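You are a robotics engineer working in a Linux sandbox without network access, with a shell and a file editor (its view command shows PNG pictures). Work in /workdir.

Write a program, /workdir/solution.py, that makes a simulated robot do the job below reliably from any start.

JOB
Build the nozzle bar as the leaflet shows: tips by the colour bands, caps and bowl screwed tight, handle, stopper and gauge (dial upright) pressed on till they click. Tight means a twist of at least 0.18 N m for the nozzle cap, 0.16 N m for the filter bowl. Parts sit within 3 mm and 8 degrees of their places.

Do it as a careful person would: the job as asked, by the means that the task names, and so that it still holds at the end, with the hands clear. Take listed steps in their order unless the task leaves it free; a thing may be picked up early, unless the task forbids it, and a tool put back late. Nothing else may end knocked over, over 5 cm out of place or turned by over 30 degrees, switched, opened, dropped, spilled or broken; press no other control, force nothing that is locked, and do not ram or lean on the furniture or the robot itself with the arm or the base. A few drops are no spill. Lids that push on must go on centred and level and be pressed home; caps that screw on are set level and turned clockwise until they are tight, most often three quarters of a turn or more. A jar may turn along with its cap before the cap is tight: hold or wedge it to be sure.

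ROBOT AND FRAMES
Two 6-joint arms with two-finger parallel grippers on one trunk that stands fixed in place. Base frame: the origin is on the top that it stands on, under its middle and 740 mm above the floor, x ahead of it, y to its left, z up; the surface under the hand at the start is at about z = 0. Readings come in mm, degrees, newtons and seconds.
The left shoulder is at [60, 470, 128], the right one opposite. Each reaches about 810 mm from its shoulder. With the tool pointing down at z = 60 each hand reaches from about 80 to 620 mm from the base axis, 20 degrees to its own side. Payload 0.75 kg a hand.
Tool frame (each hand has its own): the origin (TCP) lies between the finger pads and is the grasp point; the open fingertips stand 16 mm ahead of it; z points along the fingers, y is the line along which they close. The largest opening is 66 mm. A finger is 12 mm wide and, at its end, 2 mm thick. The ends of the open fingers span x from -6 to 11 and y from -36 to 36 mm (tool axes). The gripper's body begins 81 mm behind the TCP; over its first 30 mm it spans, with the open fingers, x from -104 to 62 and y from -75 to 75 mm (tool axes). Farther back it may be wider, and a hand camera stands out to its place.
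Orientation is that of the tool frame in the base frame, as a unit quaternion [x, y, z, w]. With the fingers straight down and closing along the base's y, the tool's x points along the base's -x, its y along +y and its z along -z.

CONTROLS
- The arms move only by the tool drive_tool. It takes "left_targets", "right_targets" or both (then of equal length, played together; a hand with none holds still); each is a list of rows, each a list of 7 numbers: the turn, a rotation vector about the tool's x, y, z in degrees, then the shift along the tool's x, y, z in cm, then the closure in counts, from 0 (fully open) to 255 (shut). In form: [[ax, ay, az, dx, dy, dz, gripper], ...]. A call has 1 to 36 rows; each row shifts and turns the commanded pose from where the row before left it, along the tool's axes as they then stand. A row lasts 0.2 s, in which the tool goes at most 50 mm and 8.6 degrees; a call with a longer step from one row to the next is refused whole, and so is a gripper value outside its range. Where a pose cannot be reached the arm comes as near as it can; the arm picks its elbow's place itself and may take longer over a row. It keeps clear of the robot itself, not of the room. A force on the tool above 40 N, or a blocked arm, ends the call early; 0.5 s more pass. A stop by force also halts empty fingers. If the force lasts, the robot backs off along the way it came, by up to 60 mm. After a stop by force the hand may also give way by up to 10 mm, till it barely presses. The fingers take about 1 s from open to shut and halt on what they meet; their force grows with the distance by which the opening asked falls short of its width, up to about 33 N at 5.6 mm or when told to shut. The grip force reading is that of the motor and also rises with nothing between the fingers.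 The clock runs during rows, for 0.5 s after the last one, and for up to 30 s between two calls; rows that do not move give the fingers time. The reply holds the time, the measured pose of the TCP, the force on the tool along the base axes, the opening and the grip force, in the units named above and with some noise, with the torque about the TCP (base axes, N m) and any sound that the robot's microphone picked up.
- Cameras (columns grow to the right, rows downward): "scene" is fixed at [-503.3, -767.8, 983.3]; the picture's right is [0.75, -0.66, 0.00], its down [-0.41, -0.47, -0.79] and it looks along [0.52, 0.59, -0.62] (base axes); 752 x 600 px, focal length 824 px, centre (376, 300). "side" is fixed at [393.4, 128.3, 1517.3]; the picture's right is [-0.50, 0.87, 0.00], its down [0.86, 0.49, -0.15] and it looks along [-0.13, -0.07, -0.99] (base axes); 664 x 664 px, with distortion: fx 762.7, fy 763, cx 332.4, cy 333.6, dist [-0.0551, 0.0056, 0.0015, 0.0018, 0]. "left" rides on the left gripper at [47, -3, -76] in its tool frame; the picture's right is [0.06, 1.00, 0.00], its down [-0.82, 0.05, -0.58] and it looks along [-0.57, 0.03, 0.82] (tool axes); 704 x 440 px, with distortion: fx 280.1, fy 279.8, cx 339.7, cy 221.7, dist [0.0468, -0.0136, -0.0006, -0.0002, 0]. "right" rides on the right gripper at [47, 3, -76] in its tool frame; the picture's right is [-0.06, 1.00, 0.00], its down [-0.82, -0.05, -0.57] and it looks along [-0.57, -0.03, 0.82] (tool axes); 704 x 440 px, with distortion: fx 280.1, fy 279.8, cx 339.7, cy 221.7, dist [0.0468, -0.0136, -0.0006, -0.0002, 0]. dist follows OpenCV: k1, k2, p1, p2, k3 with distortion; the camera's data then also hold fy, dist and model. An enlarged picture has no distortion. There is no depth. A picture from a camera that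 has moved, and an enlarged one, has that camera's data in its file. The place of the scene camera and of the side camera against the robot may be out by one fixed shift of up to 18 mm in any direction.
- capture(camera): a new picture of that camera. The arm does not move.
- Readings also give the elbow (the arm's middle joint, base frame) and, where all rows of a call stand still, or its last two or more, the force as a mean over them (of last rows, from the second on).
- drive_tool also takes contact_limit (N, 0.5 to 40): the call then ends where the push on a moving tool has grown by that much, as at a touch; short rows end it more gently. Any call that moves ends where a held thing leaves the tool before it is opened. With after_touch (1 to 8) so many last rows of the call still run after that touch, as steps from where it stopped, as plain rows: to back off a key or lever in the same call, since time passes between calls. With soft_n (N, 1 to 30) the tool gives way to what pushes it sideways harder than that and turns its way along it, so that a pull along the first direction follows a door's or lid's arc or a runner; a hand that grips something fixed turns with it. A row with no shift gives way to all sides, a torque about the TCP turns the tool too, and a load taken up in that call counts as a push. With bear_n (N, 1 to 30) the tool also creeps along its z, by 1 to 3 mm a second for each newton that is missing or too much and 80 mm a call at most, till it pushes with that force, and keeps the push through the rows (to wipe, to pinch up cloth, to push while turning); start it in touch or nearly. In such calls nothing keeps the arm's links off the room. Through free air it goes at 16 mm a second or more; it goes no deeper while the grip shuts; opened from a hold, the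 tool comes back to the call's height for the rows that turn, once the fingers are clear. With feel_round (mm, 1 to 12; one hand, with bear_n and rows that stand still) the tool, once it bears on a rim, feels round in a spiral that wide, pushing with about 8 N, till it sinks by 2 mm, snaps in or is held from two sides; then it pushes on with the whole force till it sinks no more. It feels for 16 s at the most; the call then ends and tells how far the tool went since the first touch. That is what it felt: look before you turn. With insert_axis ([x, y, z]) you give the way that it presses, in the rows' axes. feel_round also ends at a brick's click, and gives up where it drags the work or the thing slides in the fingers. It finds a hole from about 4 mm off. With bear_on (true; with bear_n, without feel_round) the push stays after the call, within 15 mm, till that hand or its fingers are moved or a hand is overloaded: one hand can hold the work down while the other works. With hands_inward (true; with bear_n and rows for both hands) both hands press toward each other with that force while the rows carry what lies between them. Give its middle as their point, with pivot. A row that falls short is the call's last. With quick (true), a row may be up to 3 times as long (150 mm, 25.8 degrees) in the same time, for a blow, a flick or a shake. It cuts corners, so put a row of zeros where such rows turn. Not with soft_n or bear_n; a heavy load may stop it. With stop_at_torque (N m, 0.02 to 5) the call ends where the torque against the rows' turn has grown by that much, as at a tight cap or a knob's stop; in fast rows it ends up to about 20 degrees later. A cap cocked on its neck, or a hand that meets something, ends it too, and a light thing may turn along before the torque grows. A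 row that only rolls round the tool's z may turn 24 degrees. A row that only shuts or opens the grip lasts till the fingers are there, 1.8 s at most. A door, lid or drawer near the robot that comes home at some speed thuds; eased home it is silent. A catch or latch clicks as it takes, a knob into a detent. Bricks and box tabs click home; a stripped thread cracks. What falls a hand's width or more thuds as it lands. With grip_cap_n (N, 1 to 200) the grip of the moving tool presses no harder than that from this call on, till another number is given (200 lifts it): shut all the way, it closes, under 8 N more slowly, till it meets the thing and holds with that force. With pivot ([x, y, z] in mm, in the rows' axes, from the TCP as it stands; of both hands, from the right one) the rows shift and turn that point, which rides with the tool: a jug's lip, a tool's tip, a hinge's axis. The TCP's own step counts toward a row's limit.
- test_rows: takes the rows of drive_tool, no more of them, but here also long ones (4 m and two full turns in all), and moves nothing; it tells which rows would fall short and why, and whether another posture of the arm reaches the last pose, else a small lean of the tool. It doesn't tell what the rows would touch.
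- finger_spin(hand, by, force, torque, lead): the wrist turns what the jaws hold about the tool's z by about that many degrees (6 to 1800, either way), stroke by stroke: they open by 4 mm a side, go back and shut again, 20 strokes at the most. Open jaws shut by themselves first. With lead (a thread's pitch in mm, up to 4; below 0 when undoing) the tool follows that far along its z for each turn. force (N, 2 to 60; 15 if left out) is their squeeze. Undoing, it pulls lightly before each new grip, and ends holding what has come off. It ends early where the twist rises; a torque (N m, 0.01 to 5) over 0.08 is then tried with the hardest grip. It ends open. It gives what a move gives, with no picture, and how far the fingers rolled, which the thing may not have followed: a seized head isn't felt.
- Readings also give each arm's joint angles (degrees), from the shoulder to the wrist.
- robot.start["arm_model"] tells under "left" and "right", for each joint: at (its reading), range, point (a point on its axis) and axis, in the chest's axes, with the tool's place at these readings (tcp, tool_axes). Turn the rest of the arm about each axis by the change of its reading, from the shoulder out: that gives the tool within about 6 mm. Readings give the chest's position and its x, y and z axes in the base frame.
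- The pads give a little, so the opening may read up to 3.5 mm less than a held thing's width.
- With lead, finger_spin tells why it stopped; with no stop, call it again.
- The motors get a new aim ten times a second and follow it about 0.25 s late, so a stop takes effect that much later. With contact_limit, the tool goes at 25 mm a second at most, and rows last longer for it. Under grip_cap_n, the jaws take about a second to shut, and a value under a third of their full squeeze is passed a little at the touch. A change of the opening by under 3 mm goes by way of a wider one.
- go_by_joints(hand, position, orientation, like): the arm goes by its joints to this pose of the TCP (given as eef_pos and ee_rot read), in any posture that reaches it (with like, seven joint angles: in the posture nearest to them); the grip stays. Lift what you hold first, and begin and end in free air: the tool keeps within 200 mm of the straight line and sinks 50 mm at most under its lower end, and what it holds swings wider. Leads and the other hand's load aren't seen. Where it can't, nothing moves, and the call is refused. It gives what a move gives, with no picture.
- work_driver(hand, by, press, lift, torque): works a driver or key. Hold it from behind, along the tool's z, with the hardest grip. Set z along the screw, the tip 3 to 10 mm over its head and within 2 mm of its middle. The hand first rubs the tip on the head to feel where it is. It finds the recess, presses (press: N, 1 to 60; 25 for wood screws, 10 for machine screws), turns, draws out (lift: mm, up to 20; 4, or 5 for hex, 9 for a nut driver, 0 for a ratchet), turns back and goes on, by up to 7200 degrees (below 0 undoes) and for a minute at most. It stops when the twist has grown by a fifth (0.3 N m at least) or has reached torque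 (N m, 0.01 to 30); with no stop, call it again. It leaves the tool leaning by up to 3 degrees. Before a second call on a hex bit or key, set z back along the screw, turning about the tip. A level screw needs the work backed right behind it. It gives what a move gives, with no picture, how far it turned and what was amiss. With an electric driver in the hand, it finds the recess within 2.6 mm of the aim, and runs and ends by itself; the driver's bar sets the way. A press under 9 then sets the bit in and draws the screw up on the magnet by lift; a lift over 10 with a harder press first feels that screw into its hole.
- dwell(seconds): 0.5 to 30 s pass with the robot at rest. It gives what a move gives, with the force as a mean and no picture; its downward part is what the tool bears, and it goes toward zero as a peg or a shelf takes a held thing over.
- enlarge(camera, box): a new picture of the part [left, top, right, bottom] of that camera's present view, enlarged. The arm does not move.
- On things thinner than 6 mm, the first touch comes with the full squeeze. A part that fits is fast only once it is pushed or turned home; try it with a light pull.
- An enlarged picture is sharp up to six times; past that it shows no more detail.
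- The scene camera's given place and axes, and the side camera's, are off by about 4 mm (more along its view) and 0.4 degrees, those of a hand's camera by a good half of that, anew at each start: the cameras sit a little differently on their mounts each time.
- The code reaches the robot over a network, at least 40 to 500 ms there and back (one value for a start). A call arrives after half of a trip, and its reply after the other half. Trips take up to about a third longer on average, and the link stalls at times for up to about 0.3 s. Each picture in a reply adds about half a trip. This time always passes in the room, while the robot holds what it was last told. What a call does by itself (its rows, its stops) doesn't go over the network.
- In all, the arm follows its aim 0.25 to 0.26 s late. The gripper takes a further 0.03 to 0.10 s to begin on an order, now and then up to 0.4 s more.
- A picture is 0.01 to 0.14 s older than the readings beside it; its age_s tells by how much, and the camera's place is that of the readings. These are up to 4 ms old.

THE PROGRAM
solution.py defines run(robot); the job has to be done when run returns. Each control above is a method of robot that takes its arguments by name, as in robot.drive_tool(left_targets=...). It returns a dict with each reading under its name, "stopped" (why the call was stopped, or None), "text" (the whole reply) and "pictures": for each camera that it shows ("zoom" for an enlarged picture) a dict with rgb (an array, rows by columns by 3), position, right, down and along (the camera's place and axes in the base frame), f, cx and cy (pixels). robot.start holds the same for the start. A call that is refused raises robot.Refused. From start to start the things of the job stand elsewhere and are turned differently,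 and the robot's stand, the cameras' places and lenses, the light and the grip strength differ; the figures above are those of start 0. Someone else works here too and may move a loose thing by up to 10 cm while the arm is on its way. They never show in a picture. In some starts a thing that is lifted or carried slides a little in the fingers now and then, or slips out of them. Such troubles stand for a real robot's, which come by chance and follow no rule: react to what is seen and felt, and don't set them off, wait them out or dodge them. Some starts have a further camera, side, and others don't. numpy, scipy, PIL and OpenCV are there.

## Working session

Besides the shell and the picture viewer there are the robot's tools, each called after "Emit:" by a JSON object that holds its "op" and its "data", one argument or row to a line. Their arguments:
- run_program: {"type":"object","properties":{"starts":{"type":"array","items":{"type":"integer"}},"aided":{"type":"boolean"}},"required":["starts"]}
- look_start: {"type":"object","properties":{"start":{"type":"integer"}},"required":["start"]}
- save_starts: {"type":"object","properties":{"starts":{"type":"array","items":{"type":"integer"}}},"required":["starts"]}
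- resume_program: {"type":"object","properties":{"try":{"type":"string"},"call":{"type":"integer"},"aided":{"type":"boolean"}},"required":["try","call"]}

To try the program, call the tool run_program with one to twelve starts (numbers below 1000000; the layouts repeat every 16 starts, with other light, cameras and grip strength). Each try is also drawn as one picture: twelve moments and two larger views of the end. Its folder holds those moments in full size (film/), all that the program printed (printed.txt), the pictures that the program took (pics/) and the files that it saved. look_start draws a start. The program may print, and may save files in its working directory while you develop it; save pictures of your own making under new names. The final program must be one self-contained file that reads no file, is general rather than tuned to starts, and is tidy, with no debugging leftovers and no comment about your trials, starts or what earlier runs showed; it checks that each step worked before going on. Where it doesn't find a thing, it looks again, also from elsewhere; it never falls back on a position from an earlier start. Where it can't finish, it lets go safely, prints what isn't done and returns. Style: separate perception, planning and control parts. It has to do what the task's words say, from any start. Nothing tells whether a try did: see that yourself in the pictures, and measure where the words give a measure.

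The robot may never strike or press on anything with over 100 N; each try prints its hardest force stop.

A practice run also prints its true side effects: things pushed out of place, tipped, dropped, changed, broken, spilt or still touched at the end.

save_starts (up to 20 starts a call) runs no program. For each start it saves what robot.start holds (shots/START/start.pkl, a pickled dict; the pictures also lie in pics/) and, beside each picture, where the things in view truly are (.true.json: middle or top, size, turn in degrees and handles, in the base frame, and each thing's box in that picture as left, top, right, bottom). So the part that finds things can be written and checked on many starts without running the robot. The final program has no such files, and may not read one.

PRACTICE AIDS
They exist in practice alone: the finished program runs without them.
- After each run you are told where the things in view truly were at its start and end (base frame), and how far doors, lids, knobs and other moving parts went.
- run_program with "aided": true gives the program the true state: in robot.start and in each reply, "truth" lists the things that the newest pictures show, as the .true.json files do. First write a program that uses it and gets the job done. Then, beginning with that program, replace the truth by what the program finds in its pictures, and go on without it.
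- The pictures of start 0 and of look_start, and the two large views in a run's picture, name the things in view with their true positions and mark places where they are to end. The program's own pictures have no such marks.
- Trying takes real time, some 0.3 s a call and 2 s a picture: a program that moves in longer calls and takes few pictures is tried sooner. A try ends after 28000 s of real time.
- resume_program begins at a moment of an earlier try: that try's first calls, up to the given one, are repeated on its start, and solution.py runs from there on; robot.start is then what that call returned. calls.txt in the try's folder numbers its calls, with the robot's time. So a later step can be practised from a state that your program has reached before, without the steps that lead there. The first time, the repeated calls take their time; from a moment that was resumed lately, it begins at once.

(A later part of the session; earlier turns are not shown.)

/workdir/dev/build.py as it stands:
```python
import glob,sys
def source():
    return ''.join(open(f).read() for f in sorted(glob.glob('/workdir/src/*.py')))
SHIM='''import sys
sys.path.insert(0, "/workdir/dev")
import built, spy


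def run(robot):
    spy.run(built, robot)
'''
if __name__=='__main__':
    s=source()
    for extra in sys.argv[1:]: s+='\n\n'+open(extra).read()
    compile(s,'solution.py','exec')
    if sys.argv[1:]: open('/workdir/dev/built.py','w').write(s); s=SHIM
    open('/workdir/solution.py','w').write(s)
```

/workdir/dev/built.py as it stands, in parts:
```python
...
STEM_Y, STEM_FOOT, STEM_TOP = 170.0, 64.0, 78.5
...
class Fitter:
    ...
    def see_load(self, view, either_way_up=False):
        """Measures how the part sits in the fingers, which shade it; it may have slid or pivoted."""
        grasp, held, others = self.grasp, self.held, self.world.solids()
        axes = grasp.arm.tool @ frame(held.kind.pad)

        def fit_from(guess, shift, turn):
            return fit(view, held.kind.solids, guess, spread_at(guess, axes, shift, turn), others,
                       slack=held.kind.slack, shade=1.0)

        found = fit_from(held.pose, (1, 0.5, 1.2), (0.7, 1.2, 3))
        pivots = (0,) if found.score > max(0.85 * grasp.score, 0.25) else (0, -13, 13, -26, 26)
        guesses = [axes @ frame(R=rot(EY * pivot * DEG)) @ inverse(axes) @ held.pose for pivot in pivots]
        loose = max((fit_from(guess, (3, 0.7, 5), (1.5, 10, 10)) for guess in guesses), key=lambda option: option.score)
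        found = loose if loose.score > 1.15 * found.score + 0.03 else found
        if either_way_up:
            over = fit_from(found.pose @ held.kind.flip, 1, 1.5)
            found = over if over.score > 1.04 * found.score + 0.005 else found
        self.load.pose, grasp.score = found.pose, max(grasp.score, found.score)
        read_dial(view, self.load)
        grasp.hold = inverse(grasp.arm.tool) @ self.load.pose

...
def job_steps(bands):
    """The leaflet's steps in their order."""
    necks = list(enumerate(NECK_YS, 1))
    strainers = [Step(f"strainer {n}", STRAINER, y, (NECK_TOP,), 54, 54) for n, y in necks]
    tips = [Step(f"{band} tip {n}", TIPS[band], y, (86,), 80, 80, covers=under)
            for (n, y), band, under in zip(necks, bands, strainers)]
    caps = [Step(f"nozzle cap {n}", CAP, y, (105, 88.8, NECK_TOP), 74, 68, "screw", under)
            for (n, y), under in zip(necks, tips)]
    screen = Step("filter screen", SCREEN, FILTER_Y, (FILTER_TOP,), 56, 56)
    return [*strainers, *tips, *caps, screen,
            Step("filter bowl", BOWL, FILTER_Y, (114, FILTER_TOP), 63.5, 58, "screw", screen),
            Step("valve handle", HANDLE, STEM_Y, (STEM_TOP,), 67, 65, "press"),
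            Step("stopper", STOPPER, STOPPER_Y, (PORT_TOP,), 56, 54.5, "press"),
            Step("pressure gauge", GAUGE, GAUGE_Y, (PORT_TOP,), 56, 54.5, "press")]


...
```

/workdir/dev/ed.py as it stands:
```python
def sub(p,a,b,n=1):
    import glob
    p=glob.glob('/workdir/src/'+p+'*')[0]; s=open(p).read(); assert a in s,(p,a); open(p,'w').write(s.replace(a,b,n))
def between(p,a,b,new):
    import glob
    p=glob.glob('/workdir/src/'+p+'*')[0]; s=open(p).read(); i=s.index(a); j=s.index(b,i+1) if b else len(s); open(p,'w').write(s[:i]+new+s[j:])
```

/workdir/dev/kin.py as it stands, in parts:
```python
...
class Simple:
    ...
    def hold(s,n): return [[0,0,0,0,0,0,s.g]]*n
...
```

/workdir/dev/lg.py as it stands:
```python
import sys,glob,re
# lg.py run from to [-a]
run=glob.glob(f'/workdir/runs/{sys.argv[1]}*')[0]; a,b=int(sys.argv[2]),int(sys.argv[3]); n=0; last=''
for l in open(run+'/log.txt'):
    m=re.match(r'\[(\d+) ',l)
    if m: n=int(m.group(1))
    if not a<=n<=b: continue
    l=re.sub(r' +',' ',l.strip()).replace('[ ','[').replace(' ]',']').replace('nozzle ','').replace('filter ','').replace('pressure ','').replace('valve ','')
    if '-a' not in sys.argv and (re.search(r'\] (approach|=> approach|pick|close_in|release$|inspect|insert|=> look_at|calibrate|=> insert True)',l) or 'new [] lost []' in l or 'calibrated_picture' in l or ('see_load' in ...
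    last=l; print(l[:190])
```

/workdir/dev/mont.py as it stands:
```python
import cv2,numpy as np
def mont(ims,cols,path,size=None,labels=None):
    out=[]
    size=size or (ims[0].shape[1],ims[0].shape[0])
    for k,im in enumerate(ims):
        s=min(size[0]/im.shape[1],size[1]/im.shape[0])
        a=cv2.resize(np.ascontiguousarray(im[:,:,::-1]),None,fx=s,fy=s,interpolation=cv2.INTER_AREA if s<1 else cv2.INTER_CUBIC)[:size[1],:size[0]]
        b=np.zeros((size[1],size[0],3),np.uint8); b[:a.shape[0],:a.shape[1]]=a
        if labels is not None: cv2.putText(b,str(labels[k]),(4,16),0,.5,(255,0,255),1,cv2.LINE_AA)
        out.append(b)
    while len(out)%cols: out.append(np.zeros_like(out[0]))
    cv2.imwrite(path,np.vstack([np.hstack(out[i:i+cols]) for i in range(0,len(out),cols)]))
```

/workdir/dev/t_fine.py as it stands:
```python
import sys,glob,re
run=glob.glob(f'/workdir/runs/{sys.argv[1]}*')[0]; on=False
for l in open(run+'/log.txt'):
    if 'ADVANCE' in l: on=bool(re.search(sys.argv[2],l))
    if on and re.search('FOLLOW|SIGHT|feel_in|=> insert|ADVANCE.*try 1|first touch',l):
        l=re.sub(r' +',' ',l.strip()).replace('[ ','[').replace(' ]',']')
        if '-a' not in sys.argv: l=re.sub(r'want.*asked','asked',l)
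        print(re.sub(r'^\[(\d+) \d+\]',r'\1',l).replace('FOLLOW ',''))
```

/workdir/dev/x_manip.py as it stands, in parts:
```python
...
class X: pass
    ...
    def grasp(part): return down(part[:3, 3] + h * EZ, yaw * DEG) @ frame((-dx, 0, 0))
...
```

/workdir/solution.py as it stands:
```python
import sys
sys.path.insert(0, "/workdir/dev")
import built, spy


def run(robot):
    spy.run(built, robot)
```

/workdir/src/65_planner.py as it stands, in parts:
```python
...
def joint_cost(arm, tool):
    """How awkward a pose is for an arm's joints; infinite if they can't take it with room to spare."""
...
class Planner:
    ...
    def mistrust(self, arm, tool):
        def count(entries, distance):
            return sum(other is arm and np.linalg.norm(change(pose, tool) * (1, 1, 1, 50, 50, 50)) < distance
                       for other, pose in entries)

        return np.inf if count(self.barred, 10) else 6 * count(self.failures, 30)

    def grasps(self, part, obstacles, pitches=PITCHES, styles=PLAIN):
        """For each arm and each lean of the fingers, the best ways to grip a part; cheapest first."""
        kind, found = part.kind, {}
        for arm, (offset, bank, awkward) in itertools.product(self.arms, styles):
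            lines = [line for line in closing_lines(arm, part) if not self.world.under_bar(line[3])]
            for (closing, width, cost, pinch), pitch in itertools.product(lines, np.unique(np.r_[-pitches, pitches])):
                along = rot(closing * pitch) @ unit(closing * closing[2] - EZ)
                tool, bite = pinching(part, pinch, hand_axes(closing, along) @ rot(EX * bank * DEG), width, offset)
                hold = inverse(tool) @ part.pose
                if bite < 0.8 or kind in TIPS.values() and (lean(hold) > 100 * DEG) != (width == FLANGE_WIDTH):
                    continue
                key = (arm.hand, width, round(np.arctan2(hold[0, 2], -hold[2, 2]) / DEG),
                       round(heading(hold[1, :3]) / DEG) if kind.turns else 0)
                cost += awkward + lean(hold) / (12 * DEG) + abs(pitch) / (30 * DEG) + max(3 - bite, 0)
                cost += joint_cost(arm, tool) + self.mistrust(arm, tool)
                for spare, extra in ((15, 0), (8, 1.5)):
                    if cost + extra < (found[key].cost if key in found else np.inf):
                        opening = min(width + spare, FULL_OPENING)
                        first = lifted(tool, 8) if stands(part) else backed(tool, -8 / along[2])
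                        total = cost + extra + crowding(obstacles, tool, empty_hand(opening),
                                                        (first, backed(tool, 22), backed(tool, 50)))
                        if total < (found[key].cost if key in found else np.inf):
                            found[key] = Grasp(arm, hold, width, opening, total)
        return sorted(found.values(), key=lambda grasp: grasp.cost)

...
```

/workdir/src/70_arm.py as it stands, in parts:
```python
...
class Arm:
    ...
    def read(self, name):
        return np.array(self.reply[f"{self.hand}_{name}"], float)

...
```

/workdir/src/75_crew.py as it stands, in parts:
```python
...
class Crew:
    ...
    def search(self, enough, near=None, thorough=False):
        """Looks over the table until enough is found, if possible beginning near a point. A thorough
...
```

```bash
cd /workdir/dev; python3 t_fine.py 032_start86 'strainer 2' | cut -c1-200 | sed -n '41,200p' | grep -v -E 'trim asked \[[-0-9. ]{1,14}\] ' | head -50;  python3 lg.py 032_start86 100 126 -a | grep -E 'see_load|grip|close_in|choose' | cut -c1-150
```

```text
160 => insert False
163 SIGHT foot [0.6 -1.8 98.] axis [-0.1 0.3]
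164 settle asked [-0.6 1.7 -16.] err [-1.2 0.8 2.1] foot [-1.2 0.7 84.1] F [0.2 -1.1 1.7]
169 SIGHT foot [0.3 -0.3 82.7] axis [0. 0.4]
173 SIGHT foot [-0.1 2.1 80.1] axis [0.7 0.1]
181 SIGHT foot [-1.2 0.1 83.] axis [0.4 0.7]
191 SIGHT foot [1.9 1.5 82.3] axis [0. 0.3]
196 SIGHT foot [-0.2 -0.2 83.8] axis [0.2 0.6]
199 => insert False
202 SIGHT foot [1.1 0.8 96.4] axis [-0.3 -0.3]
203 settle asked [-1. -0.9 -14.4] err [0.3 -2. 2.1] foot [0.3 -2. 84.1] F [-0.1 -1.3 1.8]
210 SIGHT foot [-0.6 0.3 81.2] axis [0.4 0.2]
218 SIGHT foot [0.2 -0.1 81.7] axis [0.4 0.2]
222 SIGHT foot [0.7 -0.2 84.8] axis [0.3 0.4]
229 => insert False
262 SIGHT foot [-1.5 -2.5 93.] axis [1.4 0.2]
263 settle asked [1.5 2.5 -11.] err [2.4 -2.3 0.] foot [2.3 -2.3 82.] F [0.3 0.2 2.]
269 SIGHT foot [-0.1 -0.8 78.4] axis [-0.2 -0.1]
276 trim asked [-0.1 -0.1 -14.5] err [0.9 1. 5.6] foot [0.9 0.6 75.6] F [-0.8 -1.9 1.8]
278 SIGHT foot [-0.5 -0. 84.1] axis [-0.3 -0.6]
282 trim asked [-0.1 -0.1 -11.4] err [0.4 0.7 0.6] foot [0.3 0.9 70.6] F [0.1 -1.5 1.6]
283 lower asked [-0. 0.1 -18.6] err [1. 1.4 7.2] foot [1.4 2.3 59.2] F [-2.4 -5.2 9.3]
284 SIGHT foot [0.2 1.1 60.1] axis [0.1 0.4]
284 => insert True
[104 184] grip F [-1.3 1.8 1.1] z 37.9 open 17.7
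[104 184] => close_in strainer@[560. 167.1 -0.1] t0.3 y-0.0
[106 186] fit 113_see_load score 0.37 n 169 chg [-0.1 -0.2 -0.2 0.1 0.1 0.2]
[106 186] fit 114_see_load score 0.37 n 168 chg [-0.1 -0.2 -0.2 0.1 0.1 0.5]
[106 186] see_load hold [-6. 0.2 37.8] t166.5 y-62.8
[106 186] choose_placing P(True [420. 30. 54.] t0.0 y-19.5 c1.5)
[108 192] fit 115_see_load score 0.30 n 168 chg [-0. 0. -0. -0.1 0. 0.1]
[108 192] fit 116_see_load score 0.29 n 166 chg [-0.1 -0. -0.1 -0.2 0.1 0.6]
[108 192] fit 117_see_load score 0.30 n 139 chg [-0.2 0.8 -2.7 0.1 -0.4 -0.7]
[108 192] fit 118_see_load score 0.28 n 179 chg [-1.6 2.6 1.4 6.3 4. -0.1]
[108 192] fit 119_see_load score 0.40 n 162 chg [0.2 -2. 0.9 -5.8 -0.9 2.1]
[108 192] fit 120_see_load score 0.29 n 177 chg [-4.4 7.7 3.1 17.2 10.9 -5.5]
[108 192] see_load hold [-14.7 0.9 31.8] t146.0 y-69.1
[113 198] fit 122_see_load score 0.25 n 134 chg [0. -0.1 0. -0.1 -0.1 0.]
[113 198] fit 123_see_load score 0.27 n 140 chg [-0.5 -2.3 -0.2 -4.2 1.1 3.8]
[113 198] fit 124_see_load score 0.25 n 187 chg [0.6 -1.5 -1.2 -2.6 -1.6 -0.3]
[113 198] fit 125_see_load score 0.31 n 168 chg [2.3 -3.6 -1.2 -6. -4.5 -2.8]
[113 198] fit 126_see_load score 0.21 n 195 chg [0.6 0.3 -2.5 2.9 -0.4 -0.8]
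[113 198] fit 127_see_load score 0.31 n 167 chg [-0.6 2. -0.8 5.4 1.6 -1.6]
[113 198] see_load hold [-6.1 0.5 37.8] t166.5 y-62.5
[121 207] fit 131_see_load score 0.30 n 171 chg [0.4 -0.7 0.1 -1.3 -0.7 -0.1]
[121 207] fit 132_see_load score 0.29 n 169 chg [0. -1.4 0.3 -2.7 0.1 3.6]
[121 207] fit 133_see_load score 0.26 n 165 chg [2.9 -5.5 0. -11.4 -6. 0.2]
[121 207] fit 134_see_load score 0.31 n 166 chg [-2.9 4.1 1.1 8.8 6. 0.6]
[121 207] fit 135_see_load score 0.38 n 157 chg [0.5 -2.2 1.1 -6. -1.3 1.8]
[121 207] fit 136_see_load score 0.31 n 170 chg [-5.7 9. 3.5 18.5 14.5 -12.3]
[121 207] see_load hold [-14.5 1.1 31.8] t146.4 y-68.5
[124 212] fit 138_see_load score 0.26 n 136 chg [-0. -0.1 -0.1 -0.2 0.1 0.2]
[124 212] fit 139_see_load score 0.26 n 140 chg [-0.4 -2.1 -0.3 -3.9 0.9 3.4]
[124 212] fit 140_see_load score 0.26 n 182 chg [1.2 -1.2 -1.4 -2. -2.7 -1.4]
[124 212] fit 141_see_load score 0.32 n 167 chg [2.4 -3.3 -1.3 -5.5 -4.7 -3.6]
[124 212] fit 142_see_load score 0.20 n 194 chg [-0.8 0. -2.5 2.1 2.6 1.]
[124 212] fit 143_see_load score 0.31 n 166 chg [-0.6 2.2 -0.9 5.8 1.6 -2.4]
[124 212] see_load hold [-14.5 1.2 32.] t146.5 y-68.8
```

```bash
cd /workdir/dev; python3 t_fine.py 032_start93 'strainer 4' | cut -c1-200 | grep -v -E 'trim asked \[[-0-9.]+ [-0-9.]+ -?[0-2]\.[0-9]?\] ' | head -60
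```

```text
145 ==== ADVANCE strainer 4 try 1
163 SIGHT foot [-3.4 -1.6 89.9] axis [1.1 1.]
164 settle asked [3.5 1.6 -7.9] err [1.9 0.4 0.8] foot [1.9 0.4 82.8] F [2.5 4.6 -0.4]
170 SIGHT foot [0.6 -1.2 83.9] axis [0.2 -0.]
175 SIGHT foot [-0. -0.2 82.2] axis [0.5 -0.2]
176 trim asked [-0. -0.1 -12.2] err [0.5 -0.7 -1.1] foot [0.3 -1. 68.9] F [-0.7 -0.9 0.3]
177 lower asked [0.1 -0. -16.9] err [0.5 0.7 6.7] foot [0.8 -0.3 58.7] F [-0.7 -3.2 11.8]
178 SIGHT foot [12.5 -2.3 64.2] axis [-23.7 4.7]
179 lower asked [-0.1 0. 27.8] err [0.4 -0.2 -7.6] foot [12.8 -2.5 84.4] F [0.8 0.9 -1.]
179 => insert False
181 SIGHT foot [-1.9 -1.6 96.7] axis [-0.3 -0.1]
182 settle asked [1.9 1.5 -14.7] err [0.9 -0.4 -0.5] foot [0.9 -0.3 81.5] F [0. 0.9 1.3]
188 SIGHT foot [0.7 0.4 79.8] axis [0.1 0.2]
190 trim asked [-0. -0.1 -9.9] err [0.8 1. 9.5] foot [0.9 1.1 79.4] F [-4.2 -4.2 13.]
191 trim asked [-0.1 -0.2 14.] err [-1.2 -0.6 -12.8] foot [-0.3 0.3 80.6] F [0.6 2.9 -0.9]
192 SIGHT foot [-0.1 0.4 80.7] axis [0.4 0.2]
193 trim asked [-0. -0.1 -10.7] err [1. 1.6 9.4] foot [0.8 1.8 79.4] F [-3.5 -3.6 10.7]
194 trim asked [-0.1 -0.2 14.] err [-1.4 -1.6 -11.3] foot [-0.7 0. 82.] F [0.2 2.1 -1.6]
195 SIGHT foot [-0.9 -0. 81.9] axis [0.5 0.]
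199 trim asked [-0. -0.2 -14.2] err [0.5 1.6 9.5] foot [0.1 1.3 79.5] F [-2.1 -2.2 8.8]
200 trim asked [-0.1 -0.2 14.] err [-1. -2. -10.8] foot [-0.9 -1. 82.7] F [0.1 1. -0.4]
201 trim asked [-0.1 -0.1 9.3] err [-0.3 0.3 0.6] foot [-1.3 -0.7 92.6] F [1. 2.9 -0.5]
201 => insert False
203 SIGHT foot [-0.5 -0.2 96.] axis [0.3 -0.2]
204 settle asked [0.5 0.2 -14.] err [0.2 0.2 4.1] foot [0.3 0.2 86.1] F [1.4 0. 1.5]
205 trim asked [-0.2 -0.2 -4.1] err [-0. 0.1 -1.3] foot [-0. 0.1 80.7] F [-0.8 0.2 0.7]
206 SIGHT foot [-0.1 0. 80.8] axis [0.1 -0.2]
207 trim asked [-0. -0.1 -10.8] err [0.8 0.8 9.4] foot [0.7 0.7 79.4] F [-4.3 -2.8 12.1]
208 trim asked [-0.1 -0.2 14.] err [-1.4 -0.7 -12.6] foot [-0.7 -0.1 80.8] F [0.3 2.1 -1.2]
209 SIGHT foot [-0.6 -0.3 80.7] axis [-0.1 0.6]
216 trim asked [0. -0.2 -12.8] err [0.3 0.3 9.1] foot [0.5 0.4 79.1] F [-2.2 -2.5 9.2]
217 trim asked [-0.1 -0.2 14.] err [-0.4 -0.6 -7.7] foot [0. -0.4 85.3] F [1.1 2. -1.8]
218 SIGHT foot [-0.1 -0.6 85.5] axis [-0.5 0.2]
219 trim asked [0.1 0.6 -3.5] err [0.1 1. 2.9] foot [0.1 1. 84.9] F [-0.3 -0.1 1.2]
221 trim asked [0. -0.1 -10.9] err [1. 0.9 9.4] foot [0.9 0.8 79.3] F [-4.3 -4.4 12.1]
222 trim asked [-0.1 -0.2 14.] err [-1.7 -1.1 -11.5] foot [-0.9 -0.5 81.8] F [0.9 3.6 -0.7]
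223 trim asked [-0.1 -0.1 10.2] err [-0.2 -0.8 -1.1] foot [-1.1 -1.4 90.9] F [0. 2.2 -1.7]
223 => insert False
277 SIGHT foot [5. -3.4 89.5] axis [-1.2 1.4]
278 settle asked [-5.1 3.4 -7.5] err [-0.3 1.6 2.2] foot [-0.3 1.6 84.2] F [1.2 3.4 -0.2]
281 SIGHT foot [0. -0.1 82.7] axis [-0.2 -0.1]
282 trim asked [-0.2 -0.1 -12.7] err [-0.3 -0.7 -0.6] foot [-0.4 -1. 69.3] F [-1.2 -1.8 0.3]
283 lower asked [-0.2 0. -17.3] err [-0.1 0. 4.3] foot [-0.6 -1. 56.3] F [-0.2 0. 9.9]
284 SIGHT foot [-0.4 -0.8 56.4] axis [0.2 1.2]
284 => insert True
```

```bash
cd /workdir/dev; python3 lg.py 032_start93 174 179 -a | grep -E 'see_load' | cut -c1-150; python3 - <<'EOF'
import cv2,glob
from mont import mont
fs=[]
for n in (113,115,119,122,125,131,135): fs+=glob.glob('/workdir/runs/032_start86/o*_%03d_see_load.jpg'%n)[:1]
fs=sorted(set(f for f in fs if int(f.split('/o')[-1][:4])<130))
g=sorted(glob.glob('/workdir/runs/032_start93/o0178_*see_load.jpg')); print(g)
fs+=[g[0],g[-2]] if len(g)>2 else g
mont([cv2.imread(f)[:,:,::-1] for f in fs],3,'/workdir/pics/s.png',(660,412))
EOF
```

```text
[175 261] fit 151_see_load score 0.34 n 197 chg [0. 0. -0.2 -0. 0. 0.]
[175 261] fit 152_see_load score 0.34 n 197 chg [0. 0. -0.2 -0. 0. 0.1]
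[175 261] fit 153_see_load score 0.34 n 202 chg [-3.1 -4.8 0.4 -11. 7. 0.]
[175 261] fit 154_see_load score 0.34 n 197 chg [3.1 4.8 0.6 10.9 -7. -0.]
[175 261] fit 155_see_load score 0.33 n 177 chg [2.5 0.7 1.9 -1.8 -3.2 -4.8]
[175 261] fit 156_see_load score 0.30 n 215 chg [4.8 7.2 1.7 17.4 -11.3 -0.8]
[175 261] see_load hold [-2.2 -0.2 36.2] t170.5 y-122.3
[178 266] fit 158_see_load score 0.31 n 178 chg [-0.1 -0.1 -0. -0.2 0.2 0.1]
[178 266] fit 159_see_load score 0.32 n 177 chg [-0.2 -0.2 0. -0.3 0.4 0.5]
[178 266] fit 160_see_load score 0.26 n 162 chg [3.7 2. 2.5 3.7 -6.8 -7.8]
[178 266] fit 161_see_load score 0.32 n 178 chg [2.8 4.5 0.7 10.4 -6.5 -0.3]
[178 266] fit 162_see_load score 0.39 n 177 chg [2.5 0.5 2.3 -2.2 -3.3 -5.2]
[178 266] fit 163_see_load score 0.32 n 177 chg [5.7 9. 2.6 21.3 -13.3 -0.7]
[178 266] see_load hold [-12.8 -2.1 28.7] t144.5 y-111.0
['/workdir/runs/032_start93/o0178_158_see_load.jpg', '/workdir/runs/032_start93/o0178_159_see_load.jpg', '/workdir/runs/032_start93/o0178_160_see_load.jpg', '/workdir/runs/032_start93/o0178_161_see_load.jpg', '/workdir/runs/032_start93/o0178_162_see_load.jpg', '/workdir/runs/032_start93/o0178_163_see_load.jpg']
```

View /workdir/pics/s.png

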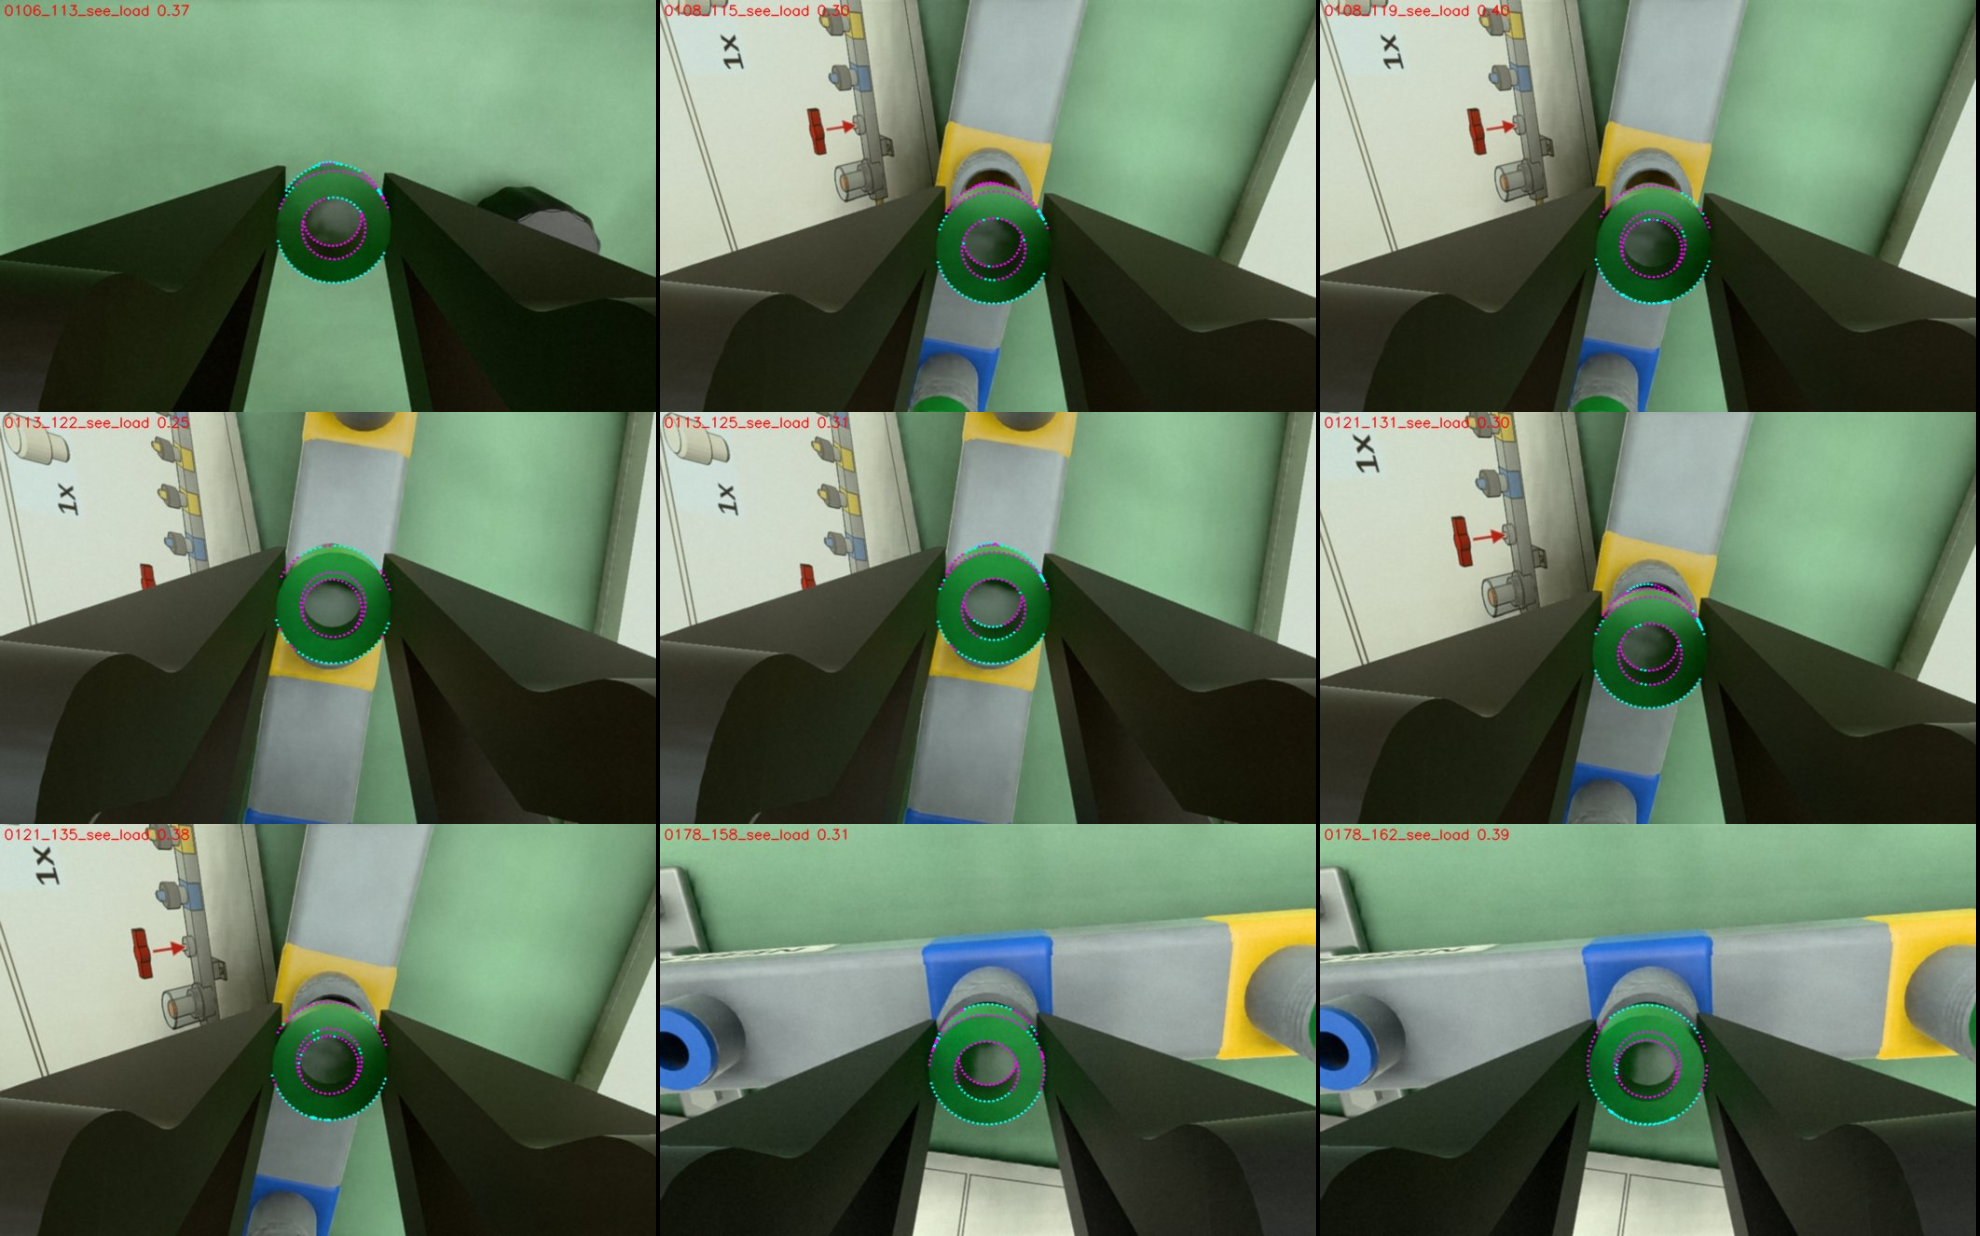

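```bash
cd /workdir/dev; cat > t_jump.py <<'EOF'
import glob,re,sys,numpy as np
for r in sorted(glob.glob('/workdir/runs/0[23]*/log.txt')):
    if int(r.split('/')[3][:3])<24: continue
    fits=[];last=None;best=0;step=''
    for l in open(r):
        if 'ADVANCE' in l: step=l.split('ADVANCE')[1].strip(); last=None; best=0
        m=re.search(r'\[(\d+) .*fit (\d+)_see_load score ([\d.]+) n (\d+)',l)
        if m: fits.append((int(m[2]),float(m[3]),int(m[4]))); continue
        m=re.search(r'\[(\d+) .*see_load hold \[(.*?)\] t([\d.]+)',l)
        if m:
            p=np.array(m[2].split(),float); t=float(m[3])
            if last is not None and (abs(t-last[1])>6 or np.linalg.norm(p-last[0])>5):
                b=max(fits,key=lambda f:f[1])
                print(r.split('/')[3],m[1],step,'t %.0f->%.0f'%(last[1],t),'d',np.round(p-last[0]),'before %.2f'%best,'tight',fits[0],'best',b)
            last=(p,t); best=max(best,max(f[1] for f in fits) if best==0 else fits[0][1]); fits=[]
EOF
python3 t_jump.py
```

```text
Traceback (most recent call last):
  File "/workdir/dev/t_jump.py", line 15, in <module>
    last=(p,t); best=max(best,max(f[1] for f in fits) if best==0 else fits[0][1]); fits=[]
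                              ~~~^^^^^^^^^^^^^^^^^^^^
ValueError: max() iterable argument is empty
```

```bash
cd /workdir/dev; sed -i 's/        if m:$/        if m and fits:/' t_jump.py; python3 t_jump.py
```

```text
030_start67 115 strainer 3 try 2 t 108->114 d [-1. -0.  1.] before 0.48 tight (116, 0.33, 199) best (117, 0.46, 198)
030_start72 308 nozzle cap 1 try 1 t 176->166 d [-3. -0. -1.] before 0.43 tight (300, 0.27, 365) best (302, 0.43, 337)
030_start72 318 nozzle cap 1 try 1 t 167->173 d [ 3.  0. -0.] before 0.47 tight (313, 0.32, 415) best (316, 0.4, 336)
031_start66 279 filter bowl try 1 t 179->165 d [-14.   0.  -0.] before 0.48 tight (252, 0.33, 338) best (256, 0.41, 137)
031_start66 286 filter bowl try 1 t 165->174 d [10. -0. -1.] before 0.48 tight (259, 0.22, 304) best (260, 0.44, 356)
032_start86 77 strainer 1 try 2 t 147->141 d [-2. -2. -3.] before 0.59 tight (69, 0.34, 154) best (71, 0.44, 158)
032_start86 108 strainer 2 try 1 t 166->146 d [-9.  1. -6.] before 0.37 tight (115, 0.3, 168) best (119, 0.4, 162)
032_start86 113 strainer 2 try 1 t 146->166 d [ 9. -0.  6.] before 0.37 tight (122, 0.25, 134) best (125, 0.31, 168)
032_start86 121 strainer 2 try 1 t 166->146 d [-8.  1. -6.] before 0.37 tight (131, 0.3, 171) best (135, 0.38, 157)
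032_start91 786 filter bowl try 1 t 180->169 d [-10.   0.   1.] before 0.47 tight (538, 0.34, 355) best (542, 0.43, 146)
032_start91 789 filter bowl try 1 t 169->179 d [ 9. -0. -0.] before 0.47 tight (545, 0.22, 310) best (548, 0.38, 334)
032_start93 128 strainer 3 try 1 t 172->163 d [ 4.  0. -0.] before 0.38 tight (115, 0.43, 191) best (116, 0.61, 194)
032_start93 178 strainer 4 try 1 t 170->144 d [-11.  -2.  -8.] before 0.44 tight (158, 0.31, 178) best (162, 0.39, 177)
032_start94 248 strainer 4 try 2 t 166->147 d [-9. -0. -5.] before 0.41 tight (236, 0.33, 154) best (240, 0.41, 160)
```

```bash
cd /workdir/dev; cat t_drift.py; cat > t_drift2.py <<'EOF'
import glob,re,sys,numpy as np
rows=[]
for r in sorted(glob.glob(f'/workdir/runs/{sys.argv[1]}*/log.txt')):
    step=''
    for l in open(r):
        if 'ADVANCE' in l: step=re.sub(r'\d|try|nozzle|blue|yellow','',l.split('ADVANCE')[1]).strip()
        m=re.search(r'FOLLOW (\w+) .*asked \[(.*?)\] err \[(.*?)\] foot \[(.*?)\] F \[(.*?)\]',l)
        if m:
            a,e,f,F=(np.array(m[k].split(),float) for k in (2,3,4,5))
            if -16<a[2]<-7 and np.hypot(*a[:2])<0.5: rows.append((step,np.hypot(*e[:2]),np.hypot(*f[:2]),e[2],F[2]))
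for s in sorted({r[0] for r in rows}):
    A=np.array([r[1:] for r in rows if r[0]==s]); free=A[A[:,2]<2.5]
    print(s,len(A),'free',len(free),'err',np.round(np.quantile(free[:,0],[.5,.9,1]),2) if len(free) else '','foot',np.round(np.quantile(free[:,1],[.5,.9,1]),2) if len(free) else '')
A=np.array([r[1:] for r in rows]); free=A[A[:,2]<2.5]; print('all',len(free),np.quantile(free[:,0],[.5,.95]))
EOF
python3 t_drift2.py 032; python3 t_drift2.py 031;  python3 t_fine.py 032_start91 'handle' | cut -c1-200 | grep -v -E 'trim asked \[[-0-9.]+ [-0-9.]+ -?[0-2]\.[0-9]?\] ' | head -40;  python3 t_fine.py 032_start88 'handle' | cut -c1-200 | grep -v -E 'trim asked \[[-0-9.]+ [-0-9.]+ -?[0-2]\.[0-9]?\] ' | head -40
```

```text
import sys,glob,re,numpy as np
E=[];N=[];S=[]
for run in sorted(glob.glob(f'/workdir/runs/{sys.argv[1]}*')):
    for l in open(run+'/log.txt'):
        m=re.search(r'FOLLOW (\w+).*asked \[(.*?)\] err \[(.*?)\] foot \[(.*?)\] F \[(.*?)\]',l)
        if m:
            a,e,f,F=(np.array(m.group(k).split(),float) for k in (2,3,4,5))
            if m.group(1) in('lower','sink') and a[2]<-6: E.append((np.hypot(*e[:2]),e[2],F[2],np.hypot(*f[:2])))
            N.append(m.group(1))
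E=np.array(E); free=E[:,2]<4
print(len(E),'free',free.sum(),'lateral err q',np.quantile(E[free,0],[.5,.8,.95,1]).round(2),'foot off',np.quantile(E[free,3],[.5,.8,.95,1]).round(2),'z err',np.quantile(E[free,1],[0,.1,.5,.9,1]).round(1)); print({k:N.count(k) for k in set(N)})
cap 122 free 68 err [0.75 1.8  2.44] foot [0.7  1.82 2.44]
filter bowl 19 free 15 err [0.63 1.35 1.53] foot [0.67 1.61 1.81]
filter screen 14 free 14 err [0.59 1.31 2.3 ] foot [0.7  1.35 2.3 ]
pressure gauge 9 free 8 err [0.64 1.04 1.04] foot [0.7  0.73 0.78]
stopper 9 free 9 err [0.5  0.89 1.56] foot [0.2  0.66 0.72]
strainer 65 free 32 err [0.83 1.45 1.66] foot [0.79 1.16 1.49]
tip 38 free 24 err [0.83 1.56 2.36] foot [0.78 1.57 1.92]
valve handle 19 free 11 err [0.41 0.86 0.98] foot [0.5  1.   1.12]
all 181 [0.67082039 1.78885438]
cap 29 free 19 err [0.71 1.9  2.46] foot [0.85 1.77 2.53]
filter bowl 10 free 7 err [2.11 2.43 2.52] foot [1.72 2.4  2.8 ]
filter screen 7 free 6 err [0.27 0.78 1.03] foot [0.82 1.34 1.62]
strainer 10 free 7 err [0.85 1.03 1.14] foot [0.91 1.06 1.12]
tip 13 free 10 err [0.72 2.34 2.66] foot [0.93 2.31 2.37]
valve handle 5 free 4 err [0.96 1.52 1.57] foot [0.45 0.64 0.71]
all 53 [0.76157731 2.39992076]
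862 ==== ADVANCE valve handle try 1
899 SIGHT foot [-0.4 2. 95.] axis [0.5 0.1]
900 settle asked [0.4 -2.1 -12.5] err [0.1 -1.7 1.3] foot [0.1 -1.7 83.8] F [1. -0.4 1.2]
907 SIGHT foot [0.4 -0.3 82.9] axis [-0.6 -0.4]
910 trim asked [-0.1 0.1 -12.9] err [1.2 -1.4 3.9] foot [1.1 -1. 74.4] F [-1.2 1.9 3.8]
911 trim asked [-0.1 0. -9.4] err [0.3 -0.4 9.3] foot [1.3 -1.4 74.3] F [-2.7 4.1 12.8]
913 SIGHT foot [1.5 -1.6 74.4] axis [-0.9 -0.5]
914 lower asked [0.1 0.1 18.1] err [-1.9 1.7 -9.7] foot [-0.4 0.2 82.8] F [-1.9 1.4 -2.]
914 => insert False
917 SIGHT foot [-0.6 0. 91.3] axis [0.2 -0.6]
918 settle asked [0.6 -0. -8.8] err [0.3 -1.1 2.5] foot [0.3 -1.1 85.] F [2.8 -3.3 0.]
923 SIGHT foot [-0.3 0.2 82.8] axis [0.1 0.1]
924 trim asked [-0.2 0.1 -12.3] err [1.1 -1.7 4.2] foot [0.7 -1.4 74.7] F [-2.1 2. 5.]
925 trim asked [-0.1 0. -9.7] err [0.5 -0.1 9.4] foot [1.1 -1.5 74.4] F [-3.8 3.8 14.1]
927 SIGHT foot [1.1 -1.6 74.5] axis [0.1 -0.1]
928 lower asked [0.1 0.1 18.] err [-0.9 1.1 -9.5] foot [0.2 -0.5 83.] F [-2.2 1.2 -1.7]
928 => insert False
931 SIGHT foot [-0.9 0.1 89.9] axis [0.6 -0.8]
932 settle asked [0.9 -0.2 -7.4] err [-0.7 -0.5 0.1] foot [-0.7 -0.5 82.6] F [4. -4.7 0.4]
939 SIGHT foot [-0.8 0.5 83.1] axis [-0.3 0.5]
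943 trim asked [-0.2 0.1 -13.5] err [-0.3 -0. 3.2] foot [-0.2 -0. 73.7] F [-1.5 2.3 -0.4]
944 trim asked [-0.1 0. -8.7] err [0.6 0.3 0.8] foot [0.4 0.3 65.8] F [-1.7 1.6 1.7]
946 SIGHT foot [0.4 0.9 66.2] axis [0.6 -0.4]
946 => insert True
769 ==== ADVANCE valve handle try 1
810 SIGHT foot [-0.1 -2.5 97.1] axis [0.7 0.9]
811 settle asked [0. 2.5 -14.6] err [-0.7 1.3 -1.5] foot [-0.7 1.3 81.] F [0.2 0.1 1.2]
815 trim asked [1.3 0.6 3.2] err [-0.1 -0.4 -0.2] foot [-0.1 -0.4 82.3] F [2.6 -1.2 -0.4]
817 SIGHT foot [-0.5 -0.5 82.2] axis [-0.5 0.9]
821 trim asked [-0.1 0.2 -12.5] err [0.8 -1.9 4.3] foot [0.7 -2.2 74.8] F [-2. 2.7 5.3]
822 trim asked [-0.1 0.1 -9.8] err [1.6 -2.1 9.] foot [2.3 -4.2 74.] F [-5.3 5. 14.7]
824 SIGHT foot [2.3 -4.6 73.8] axis [-0. -0.9]
825 lower asked [0.1 -0.1 18.7] err [-0. -0.1 -11.3] foot [2.4 -4.8 81.2] F [-0.4 -0.3 -1.2]
825 => insert False
828 SIGHT foot [-1.6 -0.2 94.6] axis [0.6 -0.1]
829 settle asked [1.7 0.2 -12.1] err [1.9 0. 2.4] foot [1.9 0. 84.8] F [-0.6 0.6 0.9]
836 SIGHT foot [1.1 0.6 82.2] axis [-0.4 -1.9]
838 settle asked [1.3 -0.9 1.1] err [-0.4 -1. -1.1] foot [-0.3 -1. 81.4] F [1.9 -2.6 0.3]
844 SIGHT foot [-0.2 -0.4 81.8] axis [-0.2 0.]
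845 trim asked [-0.1 0.1 -11.3] err [0.2 -0.3 2.6] foot [-0. -0.7 73.1] F [-0.2 0.9 0.8]
846 trim asked [-0.1 0.1 -8.1] err [0.2 0.1 0.4] foot [0.1 -0.5 65.3] F [-1.8 1.4 1.7]
848 SIGHT foot [0.2 -0.2 65.2] axis [0.7 -0.9]
848 => insert True
```

```bash
cd /workdir/dev; python3 - <<'EOF'
from ed import *
sub('80','''max(0.85 * grasp.score, 0.25)''','''max(0.62 * grasp.score, 0.25)''')
sub('80','''        loose = max((fit_from(guess, (3, 0.7, 5), (1.5, 10, 10)) for guess in guesses), key=lambda option: option.score)
        found = loose if loose.score > 1.15 * found.score + 0.03 else found
''','''        options = [fit_from(guess, (3, 0.7, 5), (1.5, 10, 10)) for guess in guesses]
        found = max((option for option in options if option.score > 1.15 * found.score + 0.03
                     and option.count > 0.7 * found.count), key=lambda option: option.score, default=found)
''')
sub('65','''                cost += joint_cost(arm, tool) + self.mistrust(arm, tool)
''','''                cost += 3 * max(hold[0, 2], 0)  # leaning toward the camera, a part hides its own foot
                cost += joint_cost(arm, tool) + self.mistrust(arm, tool)
''')
sub('90','''(STEM_TOP,), 67''','''(STEM_TOP - 4,), 67''')
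EOF
python3 build.py; wc ../solution.py; python3 - <<'EOF'
import ast,re
s=open('/workdir/solution.py').read()
t=ast.parse(s)
names=set()
for n in ast.walk(t):
    if isinstance(n,(ast.FunctionDef,ast.ClassDef)): names.add(n.name)
for n in t.body:
    if isinstance(n,ast.Assign):
        for x in ast.walk(n):
            if isinstance(x,ast.Name) and isinstance(x.ctx,ast.Store): names.add(x.id)
print([n for n in names if len(re.findall(r'\b'+n+r'\b',s))<2])
print(max(map(len,s.splitlines())), sum(len(l)>120 for l in s.splitlines()))
EOF
```

```text
  2777  16168 136433 ../solution.py
['run', '__post_init__']
127 6
```

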